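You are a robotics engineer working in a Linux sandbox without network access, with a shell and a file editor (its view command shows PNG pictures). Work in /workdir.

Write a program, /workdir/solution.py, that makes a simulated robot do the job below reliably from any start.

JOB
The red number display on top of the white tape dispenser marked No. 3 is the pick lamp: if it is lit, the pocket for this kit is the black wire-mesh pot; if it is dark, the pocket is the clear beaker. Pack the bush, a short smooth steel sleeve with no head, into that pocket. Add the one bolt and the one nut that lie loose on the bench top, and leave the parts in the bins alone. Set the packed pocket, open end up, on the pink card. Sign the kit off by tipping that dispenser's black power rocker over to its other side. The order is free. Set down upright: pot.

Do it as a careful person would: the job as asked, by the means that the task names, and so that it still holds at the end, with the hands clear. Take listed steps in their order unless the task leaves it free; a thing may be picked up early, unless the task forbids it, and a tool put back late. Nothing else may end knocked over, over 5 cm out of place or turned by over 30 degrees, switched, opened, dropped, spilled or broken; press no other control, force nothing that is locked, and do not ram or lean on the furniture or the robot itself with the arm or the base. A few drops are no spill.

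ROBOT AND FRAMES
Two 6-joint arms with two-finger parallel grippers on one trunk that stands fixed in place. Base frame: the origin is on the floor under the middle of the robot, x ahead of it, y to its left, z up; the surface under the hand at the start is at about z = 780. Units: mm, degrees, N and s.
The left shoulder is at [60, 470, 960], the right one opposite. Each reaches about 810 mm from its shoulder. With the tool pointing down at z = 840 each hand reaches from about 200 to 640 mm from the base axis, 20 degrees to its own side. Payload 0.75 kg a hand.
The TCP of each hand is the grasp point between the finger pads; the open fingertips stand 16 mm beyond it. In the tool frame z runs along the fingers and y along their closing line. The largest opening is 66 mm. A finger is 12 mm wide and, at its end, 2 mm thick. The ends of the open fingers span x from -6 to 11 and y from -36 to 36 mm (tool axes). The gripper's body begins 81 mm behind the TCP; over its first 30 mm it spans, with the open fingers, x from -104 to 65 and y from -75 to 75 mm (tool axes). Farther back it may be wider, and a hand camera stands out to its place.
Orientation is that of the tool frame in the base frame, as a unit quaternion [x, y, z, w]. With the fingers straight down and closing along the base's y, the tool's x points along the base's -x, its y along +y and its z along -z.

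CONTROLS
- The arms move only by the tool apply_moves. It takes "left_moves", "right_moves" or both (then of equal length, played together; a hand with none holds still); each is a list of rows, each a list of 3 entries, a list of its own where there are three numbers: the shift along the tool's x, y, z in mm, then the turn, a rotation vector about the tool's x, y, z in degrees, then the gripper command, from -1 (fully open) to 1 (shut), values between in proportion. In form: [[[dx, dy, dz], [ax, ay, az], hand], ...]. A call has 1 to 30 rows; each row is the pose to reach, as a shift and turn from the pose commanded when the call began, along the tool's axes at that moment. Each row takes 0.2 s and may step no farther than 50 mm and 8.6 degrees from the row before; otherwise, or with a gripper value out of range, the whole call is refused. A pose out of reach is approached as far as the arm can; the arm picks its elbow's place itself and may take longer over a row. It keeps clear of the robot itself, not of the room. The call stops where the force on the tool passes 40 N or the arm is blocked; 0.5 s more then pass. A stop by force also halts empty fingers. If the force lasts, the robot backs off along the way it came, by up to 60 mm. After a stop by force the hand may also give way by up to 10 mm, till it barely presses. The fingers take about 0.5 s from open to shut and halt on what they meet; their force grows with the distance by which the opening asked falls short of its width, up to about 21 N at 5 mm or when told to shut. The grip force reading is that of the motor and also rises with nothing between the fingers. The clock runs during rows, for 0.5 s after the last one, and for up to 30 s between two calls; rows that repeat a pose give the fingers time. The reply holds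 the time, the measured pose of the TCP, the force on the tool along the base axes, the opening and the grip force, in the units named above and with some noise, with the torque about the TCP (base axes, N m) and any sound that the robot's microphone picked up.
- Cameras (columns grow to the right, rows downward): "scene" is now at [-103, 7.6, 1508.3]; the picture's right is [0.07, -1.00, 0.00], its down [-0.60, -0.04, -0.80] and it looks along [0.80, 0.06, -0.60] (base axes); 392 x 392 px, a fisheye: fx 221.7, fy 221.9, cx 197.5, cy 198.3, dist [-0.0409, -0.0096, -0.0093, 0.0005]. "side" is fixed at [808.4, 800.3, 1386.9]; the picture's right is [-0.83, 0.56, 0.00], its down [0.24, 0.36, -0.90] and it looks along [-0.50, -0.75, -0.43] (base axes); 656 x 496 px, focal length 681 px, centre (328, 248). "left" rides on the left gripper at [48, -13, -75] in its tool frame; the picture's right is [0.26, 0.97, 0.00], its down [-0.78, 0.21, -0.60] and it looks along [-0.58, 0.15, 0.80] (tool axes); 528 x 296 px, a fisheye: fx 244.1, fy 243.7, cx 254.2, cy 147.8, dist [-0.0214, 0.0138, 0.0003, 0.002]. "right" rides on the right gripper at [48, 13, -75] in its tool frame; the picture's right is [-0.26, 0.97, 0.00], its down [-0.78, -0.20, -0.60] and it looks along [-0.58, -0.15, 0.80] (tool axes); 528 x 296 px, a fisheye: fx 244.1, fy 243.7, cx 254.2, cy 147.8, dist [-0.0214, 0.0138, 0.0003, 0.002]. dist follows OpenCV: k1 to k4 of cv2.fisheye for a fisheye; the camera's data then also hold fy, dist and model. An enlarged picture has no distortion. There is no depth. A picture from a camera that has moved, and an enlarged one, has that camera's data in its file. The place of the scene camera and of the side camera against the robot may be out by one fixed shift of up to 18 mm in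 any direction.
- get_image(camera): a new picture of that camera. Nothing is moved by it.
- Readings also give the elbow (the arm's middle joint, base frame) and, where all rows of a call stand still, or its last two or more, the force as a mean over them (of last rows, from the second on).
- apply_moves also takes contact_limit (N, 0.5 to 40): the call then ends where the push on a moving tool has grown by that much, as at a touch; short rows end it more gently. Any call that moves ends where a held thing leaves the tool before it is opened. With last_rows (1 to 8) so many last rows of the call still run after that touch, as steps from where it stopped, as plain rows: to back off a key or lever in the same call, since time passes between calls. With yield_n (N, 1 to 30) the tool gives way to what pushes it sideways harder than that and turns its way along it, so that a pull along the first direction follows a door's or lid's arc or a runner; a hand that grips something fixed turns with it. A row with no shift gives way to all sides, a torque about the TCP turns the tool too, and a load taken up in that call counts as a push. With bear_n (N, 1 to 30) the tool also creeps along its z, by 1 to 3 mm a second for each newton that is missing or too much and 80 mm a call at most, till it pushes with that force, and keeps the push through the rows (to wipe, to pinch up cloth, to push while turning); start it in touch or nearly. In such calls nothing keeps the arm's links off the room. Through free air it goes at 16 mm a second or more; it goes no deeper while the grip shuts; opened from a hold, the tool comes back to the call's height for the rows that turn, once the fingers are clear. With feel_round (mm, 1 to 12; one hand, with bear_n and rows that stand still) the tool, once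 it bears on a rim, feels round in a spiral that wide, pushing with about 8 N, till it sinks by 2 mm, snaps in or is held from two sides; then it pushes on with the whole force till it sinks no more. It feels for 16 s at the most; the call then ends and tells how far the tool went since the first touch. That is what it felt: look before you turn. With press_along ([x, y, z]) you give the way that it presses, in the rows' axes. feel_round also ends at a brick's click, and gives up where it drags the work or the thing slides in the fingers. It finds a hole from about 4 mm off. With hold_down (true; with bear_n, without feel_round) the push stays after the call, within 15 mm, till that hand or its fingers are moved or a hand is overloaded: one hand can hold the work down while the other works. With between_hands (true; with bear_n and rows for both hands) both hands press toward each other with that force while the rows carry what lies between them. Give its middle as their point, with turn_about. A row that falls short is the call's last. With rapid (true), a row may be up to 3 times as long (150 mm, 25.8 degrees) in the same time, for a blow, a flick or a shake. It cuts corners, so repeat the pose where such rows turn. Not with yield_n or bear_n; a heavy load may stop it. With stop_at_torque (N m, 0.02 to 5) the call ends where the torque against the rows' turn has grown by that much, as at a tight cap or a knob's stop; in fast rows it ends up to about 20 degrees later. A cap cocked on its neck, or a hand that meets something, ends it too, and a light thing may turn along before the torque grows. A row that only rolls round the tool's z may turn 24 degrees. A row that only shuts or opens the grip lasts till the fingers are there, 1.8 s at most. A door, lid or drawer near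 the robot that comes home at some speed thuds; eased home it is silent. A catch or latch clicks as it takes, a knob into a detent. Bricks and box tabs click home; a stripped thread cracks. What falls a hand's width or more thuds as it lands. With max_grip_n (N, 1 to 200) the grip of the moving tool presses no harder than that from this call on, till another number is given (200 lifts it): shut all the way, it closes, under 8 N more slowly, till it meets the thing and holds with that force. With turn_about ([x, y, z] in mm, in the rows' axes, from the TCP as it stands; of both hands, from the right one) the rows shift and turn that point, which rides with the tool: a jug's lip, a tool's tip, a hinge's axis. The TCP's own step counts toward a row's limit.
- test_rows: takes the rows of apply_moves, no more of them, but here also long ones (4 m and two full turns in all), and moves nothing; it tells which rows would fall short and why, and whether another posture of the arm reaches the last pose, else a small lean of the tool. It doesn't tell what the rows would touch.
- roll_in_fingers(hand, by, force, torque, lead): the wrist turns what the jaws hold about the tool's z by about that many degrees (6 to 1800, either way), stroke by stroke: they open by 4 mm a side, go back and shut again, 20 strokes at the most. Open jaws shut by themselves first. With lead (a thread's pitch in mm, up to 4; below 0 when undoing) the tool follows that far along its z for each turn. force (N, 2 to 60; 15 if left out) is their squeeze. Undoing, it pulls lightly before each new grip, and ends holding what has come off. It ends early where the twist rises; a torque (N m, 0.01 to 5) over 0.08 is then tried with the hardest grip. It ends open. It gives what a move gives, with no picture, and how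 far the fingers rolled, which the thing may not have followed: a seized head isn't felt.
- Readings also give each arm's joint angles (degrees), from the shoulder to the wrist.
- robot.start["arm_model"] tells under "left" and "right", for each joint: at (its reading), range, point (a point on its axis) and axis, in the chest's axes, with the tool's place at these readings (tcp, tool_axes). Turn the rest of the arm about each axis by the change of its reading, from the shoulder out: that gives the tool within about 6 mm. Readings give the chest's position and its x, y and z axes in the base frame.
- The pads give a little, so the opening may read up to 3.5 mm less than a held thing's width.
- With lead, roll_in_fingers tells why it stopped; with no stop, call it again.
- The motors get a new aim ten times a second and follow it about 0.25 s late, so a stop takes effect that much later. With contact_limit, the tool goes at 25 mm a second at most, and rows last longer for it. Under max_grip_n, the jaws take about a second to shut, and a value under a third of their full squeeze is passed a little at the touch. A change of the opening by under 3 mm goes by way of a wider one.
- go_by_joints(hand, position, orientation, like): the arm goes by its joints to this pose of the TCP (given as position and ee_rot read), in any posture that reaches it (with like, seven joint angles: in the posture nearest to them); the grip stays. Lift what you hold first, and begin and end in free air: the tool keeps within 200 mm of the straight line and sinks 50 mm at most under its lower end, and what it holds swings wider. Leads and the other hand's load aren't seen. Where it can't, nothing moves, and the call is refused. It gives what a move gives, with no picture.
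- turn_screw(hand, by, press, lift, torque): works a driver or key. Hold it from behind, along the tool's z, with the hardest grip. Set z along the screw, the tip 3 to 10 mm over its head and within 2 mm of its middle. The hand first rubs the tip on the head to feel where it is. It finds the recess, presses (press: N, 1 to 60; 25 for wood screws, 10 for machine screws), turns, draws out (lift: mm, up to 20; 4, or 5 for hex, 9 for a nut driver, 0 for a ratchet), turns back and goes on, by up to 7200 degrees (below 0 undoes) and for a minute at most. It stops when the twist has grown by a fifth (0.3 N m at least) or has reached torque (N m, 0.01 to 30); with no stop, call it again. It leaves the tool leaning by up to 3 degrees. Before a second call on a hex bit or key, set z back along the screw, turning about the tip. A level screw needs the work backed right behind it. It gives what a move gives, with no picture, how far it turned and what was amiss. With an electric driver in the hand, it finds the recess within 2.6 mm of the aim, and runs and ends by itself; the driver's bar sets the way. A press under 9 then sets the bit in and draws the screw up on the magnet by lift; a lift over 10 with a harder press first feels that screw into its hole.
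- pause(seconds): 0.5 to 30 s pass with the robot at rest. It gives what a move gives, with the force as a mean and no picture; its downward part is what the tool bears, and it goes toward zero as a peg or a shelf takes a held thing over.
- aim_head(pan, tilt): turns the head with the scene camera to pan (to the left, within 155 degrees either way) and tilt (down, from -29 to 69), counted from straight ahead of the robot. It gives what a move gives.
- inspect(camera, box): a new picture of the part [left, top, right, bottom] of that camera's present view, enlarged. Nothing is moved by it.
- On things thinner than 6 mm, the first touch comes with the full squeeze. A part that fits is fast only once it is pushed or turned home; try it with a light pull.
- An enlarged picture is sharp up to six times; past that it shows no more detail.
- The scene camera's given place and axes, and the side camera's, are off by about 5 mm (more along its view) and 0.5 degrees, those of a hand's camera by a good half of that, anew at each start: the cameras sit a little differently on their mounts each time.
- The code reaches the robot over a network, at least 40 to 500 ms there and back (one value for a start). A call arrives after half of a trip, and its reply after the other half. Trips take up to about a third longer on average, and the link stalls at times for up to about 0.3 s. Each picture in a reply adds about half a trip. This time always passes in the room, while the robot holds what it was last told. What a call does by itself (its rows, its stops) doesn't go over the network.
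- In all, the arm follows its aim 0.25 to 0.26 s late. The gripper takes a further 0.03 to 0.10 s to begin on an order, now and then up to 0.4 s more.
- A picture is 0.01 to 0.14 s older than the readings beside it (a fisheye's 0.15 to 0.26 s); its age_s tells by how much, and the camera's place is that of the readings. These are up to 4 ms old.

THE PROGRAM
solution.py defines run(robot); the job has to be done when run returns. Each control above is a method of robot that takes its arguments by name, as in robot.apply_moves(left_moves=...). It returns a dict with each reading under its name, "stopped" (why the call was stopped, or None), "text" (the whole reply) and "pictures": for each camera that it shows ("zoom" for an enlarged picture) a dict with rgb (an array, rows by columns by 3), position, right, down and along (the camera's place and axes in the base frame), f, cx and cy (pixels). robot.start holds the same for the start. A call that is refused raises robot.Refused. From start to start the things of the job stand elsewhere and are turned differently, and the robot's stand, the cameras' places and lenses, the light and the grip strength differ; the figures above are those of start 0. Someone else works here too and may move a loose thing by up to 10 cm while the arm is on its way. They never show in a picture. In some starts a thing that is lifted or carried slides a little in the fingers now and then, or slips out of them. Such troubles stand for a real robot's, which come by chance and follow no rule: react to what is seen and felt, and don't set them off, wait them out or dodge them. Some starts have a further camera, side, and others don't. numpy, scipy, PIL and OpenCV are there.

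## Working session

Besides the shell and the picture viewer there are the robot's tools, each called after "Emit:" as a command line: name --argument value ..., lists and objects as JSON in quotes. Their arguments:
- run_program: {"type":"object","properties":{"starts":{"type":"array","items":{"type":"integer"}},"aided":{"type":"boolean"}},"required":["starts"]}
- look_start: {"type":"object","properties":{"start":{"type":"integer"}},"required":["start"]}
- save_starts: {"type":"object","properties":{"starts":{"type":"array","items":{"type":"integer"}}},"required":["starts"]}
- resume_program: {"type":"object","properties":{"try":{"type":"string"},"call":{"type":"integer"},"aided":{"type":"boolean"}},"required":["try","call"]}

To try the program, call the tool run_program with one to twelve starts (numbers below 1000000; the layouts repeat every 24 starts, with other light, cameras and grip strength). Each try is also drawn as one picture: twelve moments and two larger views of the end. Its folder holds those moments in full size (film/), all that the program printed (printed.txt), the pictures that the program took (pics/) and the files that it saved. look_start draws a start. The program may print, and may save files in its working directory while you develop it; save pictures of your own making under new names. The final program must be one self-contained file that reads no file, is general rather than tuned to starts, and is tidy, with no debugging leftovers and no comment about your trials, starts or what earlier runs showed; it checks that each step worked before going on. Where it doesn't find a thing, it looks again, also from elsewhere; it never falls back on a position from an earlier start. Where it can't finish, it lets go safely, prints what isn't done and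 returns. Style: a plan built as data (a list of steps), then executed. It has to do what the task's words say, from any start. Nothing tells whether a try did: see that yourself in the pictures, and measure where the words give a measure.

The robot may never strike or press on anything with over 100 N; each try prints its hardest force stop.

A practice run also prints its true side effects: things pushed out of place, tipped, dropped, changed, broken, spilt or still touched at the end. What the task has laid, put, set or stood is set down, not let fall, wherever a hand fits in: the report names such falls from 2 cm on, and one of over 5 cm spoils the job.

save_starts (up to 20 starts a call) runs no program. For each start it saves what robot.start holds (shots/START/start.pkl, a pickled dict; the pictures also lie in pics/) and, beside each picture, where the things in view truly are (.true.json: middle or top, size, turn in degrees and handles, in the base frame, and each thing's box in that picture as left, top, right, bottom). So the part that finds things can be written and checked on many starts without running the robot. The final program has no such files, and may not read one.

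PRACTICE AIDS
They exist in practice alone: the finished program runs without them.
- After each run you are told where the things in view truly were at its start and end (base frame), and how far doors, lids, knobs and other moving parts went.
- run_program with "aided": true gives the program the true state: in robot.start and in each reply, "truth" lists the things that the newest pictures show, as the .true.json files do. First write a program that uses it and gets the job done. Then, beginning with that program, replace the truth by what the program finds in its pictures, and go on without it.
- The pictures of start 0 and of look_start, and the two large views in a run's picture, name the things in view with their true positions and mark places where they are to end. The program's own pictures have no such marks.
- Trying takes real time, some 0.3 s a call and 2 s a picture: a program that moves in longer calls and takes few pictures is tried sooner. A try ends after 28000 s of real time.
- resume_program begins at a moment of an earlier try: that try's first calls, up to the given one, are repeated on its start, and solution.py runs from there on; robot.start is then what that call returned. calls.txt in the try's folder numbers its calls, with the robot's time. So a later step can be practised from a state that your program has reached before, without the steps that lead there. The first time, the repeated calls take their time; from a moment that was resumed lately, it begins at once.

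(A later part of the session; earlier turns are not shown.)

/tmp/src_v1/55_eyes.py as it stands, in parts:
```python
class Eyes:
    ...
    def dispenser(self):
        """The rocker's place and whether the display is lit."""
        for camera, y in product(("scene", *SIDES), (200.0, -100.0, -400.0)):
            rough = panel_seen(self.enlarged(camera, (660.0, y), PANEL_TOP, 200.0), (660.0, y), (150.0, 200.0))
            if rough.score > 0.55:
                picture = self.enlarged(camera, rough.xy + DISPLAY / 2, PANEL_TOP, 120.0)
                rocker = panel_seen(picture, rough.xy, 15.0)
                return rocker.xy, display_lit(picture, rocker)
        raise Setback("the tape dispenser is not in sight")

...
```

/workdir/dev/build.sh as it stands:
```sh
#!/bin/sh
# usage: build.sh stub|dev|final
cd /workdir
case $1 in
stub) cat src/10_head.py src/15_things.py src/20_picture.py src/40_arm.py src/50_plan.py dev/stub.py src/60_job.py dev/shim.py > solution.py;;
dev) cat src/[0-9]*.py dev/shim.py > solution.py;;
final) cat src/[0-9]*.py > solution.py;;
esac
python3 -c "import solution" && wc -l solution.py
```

```bash
cd /workdir && cat src/60_job.py
```

```text
# ---------------------------------------------------------------------------- the job

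class Job:
    """Carries out the steps of a plan and keeps track of what is done."""

    def __init__(self, robot):
        self.arms = {side: Arm(robot, side) for side in SIDES}
        self.eyes = Eyes(robot, self.arms)
        self.survey, self.attempts = None, 0
        self.lit_at_first, self.pocket = None, None
        self.held = {}                      # side: the part in that hand
        self.lifted, self.packed = set(), set()
        self.steel = 0.0                    # how much of the pocket's floor the parts cover
        self.tried = defaultdict(list)      # thing: the ways in which it has been tackled
        self.searches = Counter()           # thing: how many searches for it have failed
        self.spotted = {}                   # what a hand camera found since the last survey
        self.misses = []                    # parts, with places where a hand camera did not find them

    # Planning

    def planner(self):
        return Planner(self.arms, self.survey, self.pocket, self.tried)

    def look_over(self):
        for arm in self.arms.values():
            self.park(arm)
        known, self.spotted, self.attempts = self.spotted, {}, self.attempts + 1
        self.survey = self.eyes.survey(self.attempts - 1, known, self.misses)
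        for kind in self.held.values():
            self.survey.things.pop(kind, None)
        if self.pocket is None:
            self.lit_at_first = self.survey.lit
            self.pocket = POT if self.survey.lit else BEAKER

    def make_plan(self):
        """The steps that are left to do, as far as they can be told from a new survey."""
        blind = [side for side in SIDES if side not in self.eyes.mount_errors]
        if blind:
            return [Step("calibrate", side, CAMERA, None) for side in blind]
        self.look_over()
        at_hand = {*self.survey.things, *self.held.values(), *self.packed}
        missing = [thing for thing in (self.pocket, CARD, *KINDS) if thing not in at_hand]
        for thing in missing:
            if self.searches[thing] < 3:
                self.searches[thing] += 1
                return self.planner().search(thing, thing in self.lifted)
        if self.pocket in missing or CARD in missing:
            return []
        return self.planner().plan(self.held, not missing and self.survey.lit == self.lit_at_first)

    def execute(self, step):
        if step.action == "seek" and (step.thing in self.spotted or step.thing in self.packed):
            return
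        print(f"{step.side} hand: {step.action} the {step.thing.name}")
        for side, arm in self.arms.items():
            if side != step.side:
                self.park(arm)
        getattr(self, step.action)(self.arms[step.side], step.thing, step.how)

    def undone(self):
        """What the last survey shows to be left of the job."""
        if self.survey is None:
            return ["the whole job"]
        things = self.survey.things
        left = [f"packing the {kind.name}" for kind in KINDS if kind not in self.packed or kind in things]
        if not (self.pocket in things and CARD in things and on_card(things[self.pocket].xy, things[CARD])):
            left.append(f"setting the {self.pocket.name} on the card")
        return left + ["tipping the rocker"] * (self.survey.lit == self.lit_at_first)

    # Moving about

    def travel(self, arm, pose):
        """Goes above everything to the pose, turning the hand well clear of the bench's back."""
        if arm.pose[2] < TRAVEL - 10.0:
            arm.move(arm.chain.eased(at_height(arm.pose, TRAVEL)))
        ends = [arm.pose, arm.chain.eased(at_height(pose, max(pose[2], TRAVEL)))]
        corners = []
        if self.survey and abs(pose[3] - arm.pose[3]) > 15.0:
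            corners = [shifted(end, (min(0.0, self.survey.back - 170.0 - end[0]),)) for end in ends]
        arm.move(*corners, ends[1], pose)

    def park(self, arm):
        """Clears the head's view: the empty hand goes home, a part stays low over the bench."""
        if arm.opening < 3.0:
            self.held.pop(arm.side, None)
        if arm.side in self.held:
            aside = arm.pose[:2] - 170.0 * heading(arm.chain.azimuth(arm.pose))
            aside[0] = max(aside[0], self.survey.front + 70.0)
            if arm.side == "left":
                aside[1] = min(aside[1], self.survey.rocker[1] - 40.0)
            self.travel(arm, make_pose(aside, TRAVEL, arm.chain.azimuth(aside)))
        elif distance(arm.pose, arm.home) > 30.0 or arm.pose[2] < arm.home[2] - 40.0:
            self.travel(arm, arm.home)

    def still_holds(self, arm, kind):
        if not 0.55 * kind.grip < arm.opening < kind.grip + 9.5:
            raise Setback(f"the {kind.name} is not in the {arm.side} hand")

    # The steps

    def calibrate(self, arm, *_):
        arm.move(arm.home)
        arm.set_opening(0.0)
        if arm.opening > 3.0:
            raise Setback(f"the {arm.side} hand does not shut")
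        self.eyes.calibrate(arm)

    def seek(self, arm, thing, xy):
        self.travel(arm, search_pose(arm.chain, xy))
        things = self.eyes.things_from_hand(arm, xy, self.survey.things)
        if thing in things:
            self.spotted = {**self.survey.things, thing: things[thing]}
            self.searches[thing] = 0

    def take(self, arm, kind, grasp):
        def aimed(found):
            turn = wrapped(found.yaw - grasp.found.yaw, min(kind.period, 180.0))
            if abs(turn) > 30.0:
                raise Setback(f"the {kind.name} has been turned")
            return shifted(grasp.pose, (*(found.xy - grasp.found.xy), 0.0, turn))

        def seen(near, reach, turn):
            found = self.eyes.part_from_hand(arm, kind, near, reach, turn)
            if found is None:
                self.misses.append((kind, grasp.found.xy))
                raise Setback(f"the {kind.name} is not where it was seen")
            return found

        self.tried[kind].append(grasp)
        ground = BENCH + 0.12 * np.linalg.norm(grasp.pose[4:])
        arm.set_opening(grasp.opening)
        self.travel(arm, arm.chain.eased(look_pose(grasp.pose)))
        found = seen(grasp.found, 45.0, 180.0)
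        arm.move(look_pose(aimed(found), 30.0))
        found = seen(found, 20.0, 15.0)
        for attempt in range(4):
            if attempt:
                arm.move(look_pose(arm.pose, 20.0), step=10.0)
            arm.settle(look_pose(aimed(found), 16.5 + ground - BENCH))
            arm.move(at_height(aimed(found), ground + 9.0), step=4.0)
            if not arm.touch_down(ground):
                raise Setback(f"the {arm.side} hand did not meet the bench where it should")
            found = self.eyes.part_from_hand(arm, kind, found, 16.0, 15.0, arm.pose[2] - ground - 1.2) or found
            along, across = np.abs(heading([arm.pose[3], arm.pose[3] + 90.0]) @ (found.xy - arm.pose[:2]))
            if along < (5.0 if kind is BUSH else 3.0) and across < min(6.0, (grasp.opening - kind.grip) / 2 - 2.0):
                break
        self.held[arm.side] = kind
        arm.set_opening(0.0, rows=4)
        self.still_holds(arm, kind)
        self.lifted.add(kind)
        self.packed.discard(kind)
        arm.move(look_pose(arm.pose, 22.0), step=6.0)
        self.still_holds(arm, kind)
        arm.move(arm.chain.eased(look_pose(aimed(found))))
        self.still_holds(arm, kind)

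    def pack(self, arm, kind, place):
        cup, rim = self.pocket, BENCH + self.pocket.height
        entry = entry_pose(arm.chain, cup, place)
        self.travel(arm, arm.chain.eased(at_height(entry, TRAVEL)))
        self.still_holds(arm, kind)
        entry[:2] = self.eyes.cup_from_hand(arm, cup, place, 45.0)
        self.packed.add(kind)       # from here it can only stay in the hand, go in, or show on the bench
        arm.settle(entry)
        entry[:2] = self.eyes.cup_from_hand(arm, cup, entry[:2], 20.0)
        if distance(entry, arm.pose) > 2.0:
            arm.settle(entry)
        self.still_holds(arm, kind)
        inside = shifted(at_height(entry, rim - (27.0 if kind is NUT else 32.0)), 0.25 * entry[4:])
        if not arm.lower(inside) and arm.pose[2] > rim - 15.0:
            raise Setback(f"the {kind.name} does not go into the {cup.name}")
        self.still_holds(arm, kind)
        arm.set_opening(arm.opening + 6.0)
        arm.move(at_height(inside, rim - 18.0), step=8.0)
        arm.set_opening(0.0)
        if arm.opening > 3.0:
            raise Setback(f"the {kind.name} has stayed in the hand")
        del self.held[arm.side]
        arm.move(entry, step=12.0)

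    def check(self, arm, kind, place):
        """Looks into the pocket: a part that has gone in adds to the steel on its floor."""
        yaw = arm.chain.azimuth(place) - np.copysign(90.0, arm.chain.azimuth(place))
        mouth = arm.pose[:2] if distance(arm.pose, place) < 45.0 else place
        self.travel(arm, arm.chain.eased(make_pose(mouth + 8.0 * heading(yaw), TRAVEL, yaw, -12.0 * heading(yaw))))
        mouth = self.eyes.cup_from_hand(arm, self.pocket, mouth, 45.0)
        before, self.steel = self.steel, self.eyes.steel_inside(arm, self.pocket, mouth)
        if self.steel > before + 60.0:
            self.packed.add(kind)
        elif kind in self.packed:
            raise Setback(f"the {kind.name} does not show in the {self.pocket.name}")

    def lay(self, arm, kind, xy):
        self.travel(arm, arm.chain.eased(make_pose(xy, BENCH + 35.0, arm.chain.azimuth(xy))))
        arm.touch_down(BENCH + 8.0)
        arm.set_opening(arm.opening + 12.0)
        self.packed.discard(kind)
        del self.held[arm.side]

    def carry(self, arm, cup, how):
        def pinch(xy, lift=0.0, hanging=False):
            return pinch_pose(arm.chain, cup, xy, how.hold, lift, hanging)

        start, *corners = how.corners
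        arm.set_opening(PINCH_OPENING)
        self.travel(arm, arm.chain.eased(pinch(start, PINCH_DEPTH + 47.0)))
        xy = self.eyes.cup_from_hand(arm, cup, start, 45.0)
        arm.settle(pinch(xy, PINCH_DEPTH + 16.0))
        xy = self.eyes.cup_from_hand(arm, cup, xy, 20.0)
        self.tried[cup].append(how.hold)
        if not arm.lower(pinch(xy)):
            raise Setback(f"the fingers do not go over the {cup.name}'s rim")
        arm.set_opening(0.0)
        if not 0.9 < arm.opening < 8.0:
            arm.set_opening(PINCH_OPENING)
            raise Setback(f"the {cup.name} is not in the {arm.side} hand")
        self.tried[cup].clear()
        bias, standing = xy - start, arm.pose[2]
        try:
            arm.settle(shifted(arm.pose, (0.0, 0.0, CARRY_LIFT)), within=2.5, step=6.0)
            for corner in corners:
                arm.move(pinch(corner + bias, CARRY_LIFT, True), step=14.0)
            if how.card:
                arm.touch_down(standing)
                way = self.eyes.way_to_card(cup, how.card)
                if 6.0 < np.linalg.norm(way) < 45.0:
                    arm.move(shifted(arm.pose, (0.0, 0.0, 18.0)), shifted(arm.pose, (*way, 18.0)), step=6.0)
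        finally:
            self.set_down(arm, standing)
        self.park(arm)
        xy, card = self.eyes.stands_near(cup, corners[-1])
        if how.card and not on_card(xy, card):
            raise Setback(f"the {cup.name} is not on the middle of the card")

    def set_down(self, arm, height):
        """Stands the cup that the hand holds, if it still does, on what is under it."""
        try:
            if arm.opening > 0.9:
                arm.touch_down(height)
        finally:
            if arm.opening > 0.9:
                arm.set_opening(PINCH_OPENING)
            arm.move(shifted(arm.pose, (0.0, 0.0, PINCH_DEPTH + 12.0)), step=10.0)

    def tip(self, arm, switch, xy):
        """Presses the rocker's raised end with the shut fingers, the hand camera above them."""
        retries = min(len(self.tried[switch]), 2)
        self.tried[switch].append(xy)
        raised = (switch.half + 0.8 * retries) * (-1.0 if self.lit_at_first else 1.0)
        azimuth = arm.chain.azimuth(xy)
        stance = arm.chain.eased(make_pose(xy, switch.top + 10.0, azimuth + np.copysign(160.0, azimuth),
                                           (30.0, -0.6 * LENS_ASIDE[arm.side])), 25)

        def poised(rocker, back, short, lift):
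            pose = np.r_[rocker + (-short, raised, lift), stance[3:]]
            return shifted(pose, -tool_axes(pose) @ (-FINGER_HALF, 0.0, back))

        def seen(near, back, short, reach):
            for share in (1.0, 1.8, 0.3):
                arm.settle(poised(near, back, share * short, 15.0), step=14.0)
                rocker, score = self.eyes.rocker_from_hand(arm, near, reach, np.arange(0.82, 1.19, 0.02))
                if score > 0.45:
                    return rocker
            raise Setback("the rocker is not where it was seen")

        rocker = np.r_[xy, switch.top]
        arm.set_opening(0.0)
        self.travel(arm, at_height(poised(rocker, 150.0, 0.0, 0.0), switch.top + 120.0))
        try:
            for back, short, reach in ((90.0, 32.0, 45.0), (35.0, 16.0, 16.0), (0.0, 22.0, 10.0)):
                rocker = seen(rocker, back, short, reach)
            arm.settle(poised(rocker, 0.0, 8.0, 12.0), step=6.0)
            closer, score = self.eyes.rocker_from_hand(arm, rocker, 5.0, [1.0])
            arm.settle(poised(closer if score > 0.25 else rocker, 0.0, 2.0, 11.0), within=1.2, step=6.0)
            for force in (4.0, 4.0, 5.0 + retries):
                arm.bear_down(force)
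                if "click" in arm.heard:
                    break
        finally:
            arm.move(shifted(arm.pose, (0.0, 0.0, 15.0)), look_pose(arm.pose, 100.0), step=14.0)

    def let_go(self, arm):
        """Lays down what the hand still holds and takes the hand away."""
        if arm.side in self.held:
            self.execute(self.planner().laying(arm.side, self.held[arm.side]))
        self.park(arm)


def run(robot):
    job = Job(robot)
    for _ in range(24):
        try:
            steps = job.make_plan()
            if not steps:
                break
            for step in steps:
                job.execute(step)
        except (Setback, robot.Refused) as setback:
            print(f"setback: {setback}")
    for arm in job.arms.values():
        try:
            job.let_go(arm)
        except (Setback, robot.Refused) as setback:
            print(f"setback: {setback}")
    print("not done: " + ", ".join(job.undone()) if job.undone() else "the kit is packed and signed off")
```

```bash
cd /workdir && sed -i 's/if rough.score > 0.55:/if rough.score > 0.47:/' src/55_eyes.py && dev/build.sh final && python3 dev/lint.py | head -3; cp solution.py dev/final_v3.py; md5sum solution.py
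```

```text
1430 solution.py
long [] trail []
[(75, 'FAINT = 8.0         # grey levels per pixel at which an edge counts half'), (262, '# Each part as convex solids: its body, the faces that shine, and its hole.'), (275, '# The scores that a find needs: anywhere on the bench, and close to where the thing is exp'), (346, 'if cup is BEAKER:       # a clear foot does not show on the card, so there the rim has to '), (397, "if POT in sure():       # the pot's rings would pass for the beaker's"), (427, "# The dispenser's dark key panel, counted from the power rocker's middle."), (605, 'GIVE = np.array([0.35, 0.365, 0.21, 1.6, 0.7, 0.0])          # degrees per N m'), (606, 'FRICTION = np.array([0.3, 2.1, 2.0, 0.09, 0.33, 0.0])        # N m'), (715, 'ON_CARD = (26.0, 14.0)      # along and across the card, from its middle'), (1136, 'self.held = {}                      # side: the part in that hand'), (1138, "self.steel = 0.0                    # how much of the pocket's floor the parts cover"), (1139, 'self.tried = defaultdict(list)      # thing: the ways in which it has been tackled'), (1140, 'self.searches = Counter()           # thing: how many searches for it have failed'), (1141, 'self.spotted = {}                   # what a hand camera found since the last survey'), (1142, 'self.misses = []                    # parts, with places where a hand camera did not find '), (1144, '# Planning'), (1195, '# Moving about'), (1224, '# The steps'), (1288, 'self.packed.add(kind)       # from here it can only stay in the hand, go in, or show on th')]
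e373ebf723217d58f6f543857300a0c0  solution.py
```

Emit:
run_program --starts '[107,108,109,110,111,112]'

```text
start 107: the program ran to its end; ended at 349 s after 201 calls; force stops 0; side effects: none; picture: runs/034_start107/film.png
truly, at the start (base frame, mm): steel spacer middle [353.0, -275.0, 785.0], turned -38.0 degrees; pen pot middle [450.0, -69.0, 829.0], turned -67.0 degrees; bolt middle [413.0, -224.0, 789.0], turned 99.0 degrees; nut middle [520.0, -206.0, 784.0], turned 133.0 degrees; index card middle [402.0, 104.0, 781.0], turned 130.0 degrees; third dispenser power switch middle [698.0, 229.0, 939.0], turned to 7.0 degrees (shut -7.0, open 7.0); lab beaker middle [493.0, -375.0, 827.0], turned -90.0 degrees
truly, at the end (base frame, mm): steel spacer middle [399.0, 101.0, 791.0], turned 60.0 degrees; pen pot middle [398.0, 102.0, 831.0], turned -57.0 degrees; bolt middle [413.0, 97.0, 792.0], turned 65.0 degrees; nut middle [397.0, 123.0, 790.0], turned 152.0 degrees; index card middle [402.0, 105.0, 781.0], turned 130.0 degrees; third dispenser power switch middle [698.0, 229.0, 939.0], turned to -7.0 degrees (shut -7.0, open 7.0); lab beaker middle [493.0, -375.0, 827.0], turned -90.0 degrees
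truly, parts that move: third dispenser power switch turns from -7 (shut) to 7 (open) degrees: 7 at the start, -7 to 7 on the way, -7 at the end; pressure roller wheel turns from 0 (shut) to 360 (open) degrees: 1.3 at the start, 1.3 to 1.3 on the way, 1.3 at the end; third dispenser mode switch turns from -7 (shut) to 7 (open) degrees: -7 at the start, -7 to -7 on the way, -7 at the end; third dispenser long length key slides from 0 (shut) to 2 (open) mm: -0 at the start, -0 to -0 on the way, -0 at the end; third dispenser reel hub turns from 0 (shut) to 360 (open) degrees: 0 at the start, 0 to 0 on the way, -0 at the end; third dispenser short length key slides from 0 (shut) to 2 (open) mm: -0 at the start, -0 to -0 on the way, -0 at the end; third dispenser tab length key slides from 0 (shut) to 2 (open) mm: -0 at the start, -0 to -0 on the way, -0 at the end; third dispenser feed key slides from 0 (shut) to 2 (open) mm: -0 at the start, -0 to -0 on the way, -0 at the end
right hand: calibrate the camera
left hand: calibrate the camera
right hand: carry the pot
right hand: take the nut
right hand: pack the nut
right hand: check the nut
right hand: take the bolt
right hand: pack the bolt
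right hand: check the bolt
right hand: take the bush
right hand: pack the bush
right hand: check the bush
left hand: carry the pot
left hand: tip the rocker
the kit is packed and signed off

start 108: the program ran to its end; ended at 307 s after 170 calls; force stops 0; side effects: none; picture: runs/034_start108/film.png
truly, at the start (base frame, mm): steel spacer middle [391.0, -229.0, 785.0], turned -125.0 degrees; pen pot middle [448.0, -94.0, 829.0], turned -23.0 degrees; bolt middle [329.0, -115.0, 789.0], turned 48.0 degrees; nut middle [323.0, -279.0, 784.0], turned -8.0 degrees; index card middle [285.0, 71.0, 781.0], turned 72.0 degrees; third dispenser power switch middle [648.0, 179.0, 939.0], turned to 7.0 degrees (shut -7.0, open 7.0); third dispenser long length key middle [648.0, 97.0, 936.0], slid to -0.0 (shut 0.0, open 2.0); third dispenser short length key middle [648.0, 116.0, 936.0], slid to -0.0 (shut 0.0, open 2.0); third dispenser tab length key middle [648.0, 135.0, 936.0], slid to -0.0 (shut 0.0, open 2.0); third dispenser mode switch middle [648.0, 42.0, 939.0], turned to -7.0 degrees (shut -7.0, open 7.0); third dispenser feed key middle [648.0, 154.0, 936.0], slid to -0.0 (shut 0.0, open 2.0)
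truly, at the end (base frame, mm): steel spacer middle [280.0, 81.0, 796.0], turned -21.0 degrees; pen pot middle [286.0, 59.0, 831.0], turned -5.0 degrees; bolt middle [292.0, 63.0, 794.0], turned 59.0 degrees; nut middle [261.0, 70.0, 790.0], turned 133.0 degrees; index card middle [284.0, 70.0, 781.0], turned 72.0 degrees; third dispenser power switch middle [648.0, 179.0, 939.0], turned to -7.0 degrees (shut -7.0, open 7.0); lab beaker middle [485.0, -378.0, 827.0], turned -90.0 degrees
truly, parts that move: third dispenser power switch turns from -7 (shut) to 7 (open) degrees: 7 at the start, -7 to 7 on the way, -7 at the end; third dispenser long length key slides from 0 (shut) to 2 (open) mm: -0 at the start, -0 to -0 on the way, -0 at the end; third dispenser short length key slides from 0 (shut) to 2 (open) mm: -0 at the start, -0 to -0 on the way, -0 at the end; third dispenser tab length key slides from 0 (shut) to 2 (open) mm: -0 at the start, -0 to -0 on the way, -0 at the end; third dispenser mode switch turns from -7 (shut) to 7 (open) degrees: -7 at the start, -7 to -7 on the way, -7 at the end; third dispenser feed key slides from 0 (shut) to 2 (open) mm: -0 at the start, -0 to -0 on the way, -0 at the end; pressure roller wheel turns from 0 (shut) to 360 (open) degrees: 1.3 at the start, 1.3 to 1.3 on the way, 1.3 at the end; third dispenser reel hub turns from 0 (shut) to 360 (open) degrees: 0 at the start, 0 to 0 on the way, -0 at the end
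right hand: calibrate the camera
left hand: calibrate the camera
right hand: take the bolt
right hand: pack the bolt
right hand: check the bolt
right hand: take the nut
right hand: pack the nut
right hand: check the nut
right hand: take the bush
right hand: pack the bush
right hand: check the bush
right hand: carry the pot
left hand: tip the rocker
the kit is packed and signed off

start 109: the program ran to its end; ended at 336 s after 179 calls; force stops 0; side effects: none; picture: runs/034_start109/film.png
truly, at the start (base frame, mm): steel spacer middle [267.0, -228.0, 785.0], turned 153.0 degrees; pen pot middle [405.0, -201.0, 829.0], turned -97.0 degrees; bolt middle [332.0, -56.0, 789.0], turned 20.0 degrees; nut middle [374.0, -272.0, 784.0], turned 114.0 degrees; index card middle [304.0, 79.0, 781.0], turned -82.0 degrees; third dispenser power switch middle [648.0, 229.0, 939.0], turned to 7.0 degrees (shut -7.0, open 7.0); third dispenser mode switch middle [648.0, 92.0, 939.0], turned to -7.0 degrees (shut -7.0, open 7.0); third dispenser long length key middle [648.0, 147.0, 936.0], slid to -0.0 (shut 0.0, open 2.0); third dispenser short length key middle [648.0, 166.0, 936.0], slid to -0.0 (shut 0.0, open 2.0); third dispenser tab length key middle [648.0, 185.0, 936.0], slid to -0.0 (shut 0.0, open 2.0); third dispenser feed key middle [648.0, 204.0, 936.0], slid to -0.0 (shut 0.0, open 2.0)
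truly, at the end (base frame, mm): steel spacer middle [286.0, 80.0, 791.0], turned -94.0 degrees; pen pot middle [312.0, 81.0, 831.0], turned -67.0 degrees; bolt middle [319.0, 78.0, 795.0], turned 66.0 degrees; nut middle [301.0, 91.0, 790.0], turned -166.0 degrees; index card middle [303.0, 78.0, 781.0], turned -82.0 degrees; third dispenser power switch middle [648.0, 229.0, 939.0], turned to -7.0 degrees (shut -7.0, open 7.0); lab beaker middle [443.0, -409.0, 827.0], turned -90.0 degrees
truly, parts that move: third dispenser power switch turns from -7 (shut) to 7 (open) degrees: 7 at the start, -7 to 7 on the way, -7 at the end; third dispenser mode switch turns from -7 (shut) to 7 (open) degrees: -7 at the start, -7 to -7 on the way, -7 at the end; third dispenser long length key slides from 0 (shut) to 2 (open) mm: -0 at the start, -0 to -0 on the way, -0 at the end; third dispenser short length key slides from 0 (shut) to 2 (open) mm: -0 at the start, -0 to -0 on the way, -0 at the end; third dispenser tab length key slides from 0 (shut) to 2 (open) mm: -0 at the start, -0 to -0 on the way, -0 at the end; third dispenser feed key slides from 0 (shut) to 2 (open) mm: -0 at the start, -0 to -0 on the way, -0 at the end; pressure roller wheel turns from 0 (shut) to 360 (open) degrees: 1.3 at the start, 1.3 to 1.3 on the way, 1.3 at the end; third dispenser reel hub turns from 0 (shut) to 360 (open) degrees: 0 at the start, 0 to 0 on the way, 0 at the end
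right hand: calibrate the camera
left hand: calibrate the camera
right hand: take the bolt
right hand: pack the bolt
right hand: check the bolt
right hand: take the bush
right hand: pack the bush
right hand: check the bush
right hand: take the nut
right hand: pack the nut
right hand: check the nut
right hand: carry the pot
left hand: tip the rocker
the kit is packed and signed off

start 110: the program ran to its end; ended at 358 s after 189 calls; force stops 0; side effects: none; picture: runs/034_start110/film.png
truly, at the start (base frame, mm): steel spacer middle [281.0, 94.0, 785.0], turned -77.0 degrees; pen pot middle [423.0, 32.0, 829.0], turned 179.0 degrees; bolt middle [286.0, 172.0, 789.0], turned 91.0 degrees; nut middle [354.0, -120.0, 784.0], turned -83.0 degrees; index card middle [387.0, 241.0, 781.0], turned -134.0 degrees; third dispenser power switch middle [648.0, 279.0, 939.0], turned to 7.0 degrees (shut -7.0, open 7.0); third dispenser short length key middle [648.0, 216.0, 936.0], slid to -0.0 (shut 0.0, open 2.0); third dispenser tab length key middle [648.0, 235.0, 936.0], slid to -0.0 (shut 0.0, open 2.0); third dispenser long length key middle [648.0, 197.0, 936.0], slid to -0.0 (shut 0.0, open 2.0); third dispenser feed key middle [648.0, 254.0, 936.0], slid to -0.0 (shut 0.0, open 2.0); third dispenser mode switch middle [648.0, 142.0, 939.0], turned to -7.0 degrees (shut -7.0, open 7.0)
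truly, at the end (base frame, mm): steel spacer middle [401.0, 226.0, 791.0], turned 116.0 degrees; pen pot middle [384.0, 236.0, 831.0], turned -172.0 degrees; bolt middle [384.0, 228.0, 797.0], turned 176.0 degrees; nut middle [370.0, 250.0, 790.0], turned 54.0 degrees; index card middle [387.0, 241.0, 781.0], turned -134.0 degrees; third dispenser power switch middle [648.0, 279.0, 939.0], turned to -7.0 degrees (shut -7.0, open 7.0)
truly, parts that move: third dispenser power switch turns from -7 (shut) to 7 (open) degrees: 7 at the start, -7 to 7 on the way, -7 at the end; third dispenser short length key slides from 0 (shut) to 2 (open) mm: -0 at the start, -0 to -0 on the way, -0 at the end; third dispenser tab length key slides from 0 (shut) to 2 (open) mm: -0 at the start, -0 to -0 on the way, -0 at the end; third dispenser long length key slides from 0 (shut) to 2 (open) mm: -0 at the start, -0 to -0 on the way, -0 at the end; third dispenser feed key slides from 0 (shut) to 2 (open) mm: -0 at the start, -0 to -0 on the way, -0 at the end; third dispenser mode switch turns from -7 (shut) to 7 (open) degrees: -7 at the start, -7 to -7 on the way, -7 at the end; third dispenser reel hub turns from 0 (shut) to 360 (open) degrees: 0 at the start, 0 to 0 on the way, -0 at the end; pressure roller wheel turns from 0 (shut) to 360 (open) degrees: 1.3 at the start, 1.3 to 1.3 on the way, 1.3 at the end
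right hand: calibrate the camera
left hand: calibrate the camera
left hand: take the bush
left hand: pack the bush
left hand: check the bush
left hand: take the bolt
left hand: pack the bolt
left hand: check the bolt
left hand: take the nut
left hand: pack the nut
left hand: check the nut
left hand: carry the pot
left hand: tip the rocker
the kit is packed and signed off

start 111: the program ran to its end; ended at 330 s after 192 calls; force stops 0; side effects: none; picture: runs/034_start111/film.png
truly, at the start (base frame, mm): steel spacer middle [314.0, -240.0, 785.0], turned -17.0 degrees; pen pot middle [450.0, 10.0, 829.0], turned 2.0 degrees; bolt middle [272.0, -142.0, 789.0], turned 121.0 degrees; nut middle [472.0, -186.0, 784.0], turned -127.0 degrees; index card middle [313.0, 141.0, 781.0], turned 165.0 degrees; third dispenser power switch middle [648.0, 329.0, 939.0], turned to 7.0 degrees (shut -7.0, open 7.0); lab beaker middle [443.0, -350.0, 827.0], turned -90.0 degrees
truly, at the end (base frame, mm): steel spacer middle [299.0, 160.0, 791.0], turned 15.0 degrees; pen pot middle [311.0, 140.0, 831.0], turned -10.0 degrees; bolt middle [314.0, 143.0, 801.0], turned 58.0 degrees; nut middle [311.0, 138.0, 790.0], turned -112.0 degrees; index card middle [313.0, 141.0, 781.0], turned 165.0 degrees; third dispenser power switch middle [648.0, 329.0, 939.0], turned to -7.0 degrees (shut -7.0, open 7.0); lab beaker middle [443.0, -350.0, 827.0], turned -90.0 degrees; third dispenser feed key middle [648.0, 304.0, 936.0], slid to -0.0 (shut 0.0, open 2.0); third dispenser tab length key middle [648.0, 285.0, 936.0], slid to -0.0 (shut 0.0, open 2.0)
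truly, parts that move: third dispenser power switch turns from -7 (shut) to 7 (open) degrees: 7 at the start, -7 to 7 on the way, -7 at the end; third dispenser feed key slides from 0 (shut) to 2 (open) mm: -0 at the start, -0 to -0 on the way, -0 at the end; third dispenser tab length key slides from 0 (shut) to 2 (open) mm: -0 at the start, -0 to -0 on the way, -0 at the end; third dispenser mode switch turns from -7 (shut) to 7 (open) degrees: -7 at the start, -7 to -7 on the way, -7 at the end; third dispenser long length key slides from 0 (shut) to 2 (open) mm: -0 at the start, -0 to -0 on the way, -0 at the end; third dispenser reel hub turns from 0 (shut) to 360 (open) degrees: 0 at the start, 0 to 0 on the way, -0 at the end; pressure roller wheel turns from 0 (shut) to 360 (open) degrees: 1.3 at the start, 1.3 to 1.3 on the way, 1.3 at the end; third dispenser short length key slides from 0 (shut) to 2 (open) mm: -0 at the start, -0 to -0 on the way, -0 at the end
right hand: calibrate the camera
left hand: calibrate the camera
left hand: carry the pot
right hand: take the nut
right hand: pack the nut
right hand: check the nut
right hand: take the bush
right hand: pack the bush
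right hand: check the bush
right hand: take the bolt
right hand: pack the bolt
right hand: check the bolt
left hand: carry the pot
left hand: tip the rocker
the kit is packed and signed off

start 112: the program ran to its end; ended at 450 s after 227 calls; force stops 0; side effects: none; picture: runs/034_start112/film.png
truly, at the start (base frame, mm): steel spacer middle [421.0, -265.0, 785.0], turned 107.0 degrees; pen pot middle [335.0, -205.0, 829.0], turned 83.0 degrees; bolt middle [402.0, -110.0, 789.0], turned 153.0 degrees; nut middle [363.0, -299.0, 784.0], turned 95.0 degrees; index card middle [376.0, 57.0, 781.0], turned 2.0 degrees; third dispenser power switch middle [648.0, 279.0, 939.0], turned to 7.0 degrees (shut -7.0, open 7.0)
truly, at the end (base frame, mm): steel spacer middle [345.0, 55.0, 791.0], turned 81.0 degrees; pen pot middle [372.0, 51.0, 831.0], turned 117.0 degrees; bolt middle [368.0, 52.0, 799.0], turned -158.0 degrees; nut middle [375.0, 36.0, 790.0], turned -169.0 degrees; index card middle [376.0, 56.0, 781.0], turned 2.0 degrees; third dispenser power switch middle [648.0, 279.0, 939.0], turned to -7.0 degrees (shut -7.0, open 7.0); lab beaker middle [443.0, -447.0, 827.0], turned -90.0 degrees
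truly, parts that move: third dispenser power switch turns from -7 (shut) to 7 (open) degrees: 7 at the start, -7 to 7 on the way, -7 at the end; third dispenser mode switch turns from -7 (shut) to 7 (open) degrees: -7 at the start, -7 to -7 on the way, -7 at the end; pressure roller wheel turns from 0 (shut) to 360 (open) degrees: 1.3 at the start, 1.3 to 1.3 on the way, 1.3 at the end; third dispenser reel hub turns from 0 (shut) to 360 (open) degrees: 0 at the start, 0 to 0 on the way, -0 at the end; third dispenser long length key slides from 0 (shut) to 2 (open) mm: -0 at the start, -0 to -0 on the way, -0 at the end; third dispenser short length key slides from 0 (shut) to 2 (open) mm: -0 at the start, -0 to -0 on the way, -0 at the end; third dispenser tab length key slides from 0 (shut) to 2 (open) mm: -0 at the start, -0 to -0 on the way, -0 at the end; third dispenser feed key slides from 0 (shut) to 2 (open) mm: -0 at the start, -0 to -0 on the way, -0 at the end
right hand: calibrate the camera
left hand: calibrate the camera
left hand: seek the bush
right hand: seek the bush
right hand: take the nut
right hand: pack the nut
right hand: check the nut
right hand: take the bush
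right hand: pack the bush
right hand: check the bush
right hand: take the bolt
right hand: pack the bolt
right hand: check the bolt
right hand: carry the pot
left hand: carry the pot
left hand: tip the rocker
the kit is packed and signed off
```

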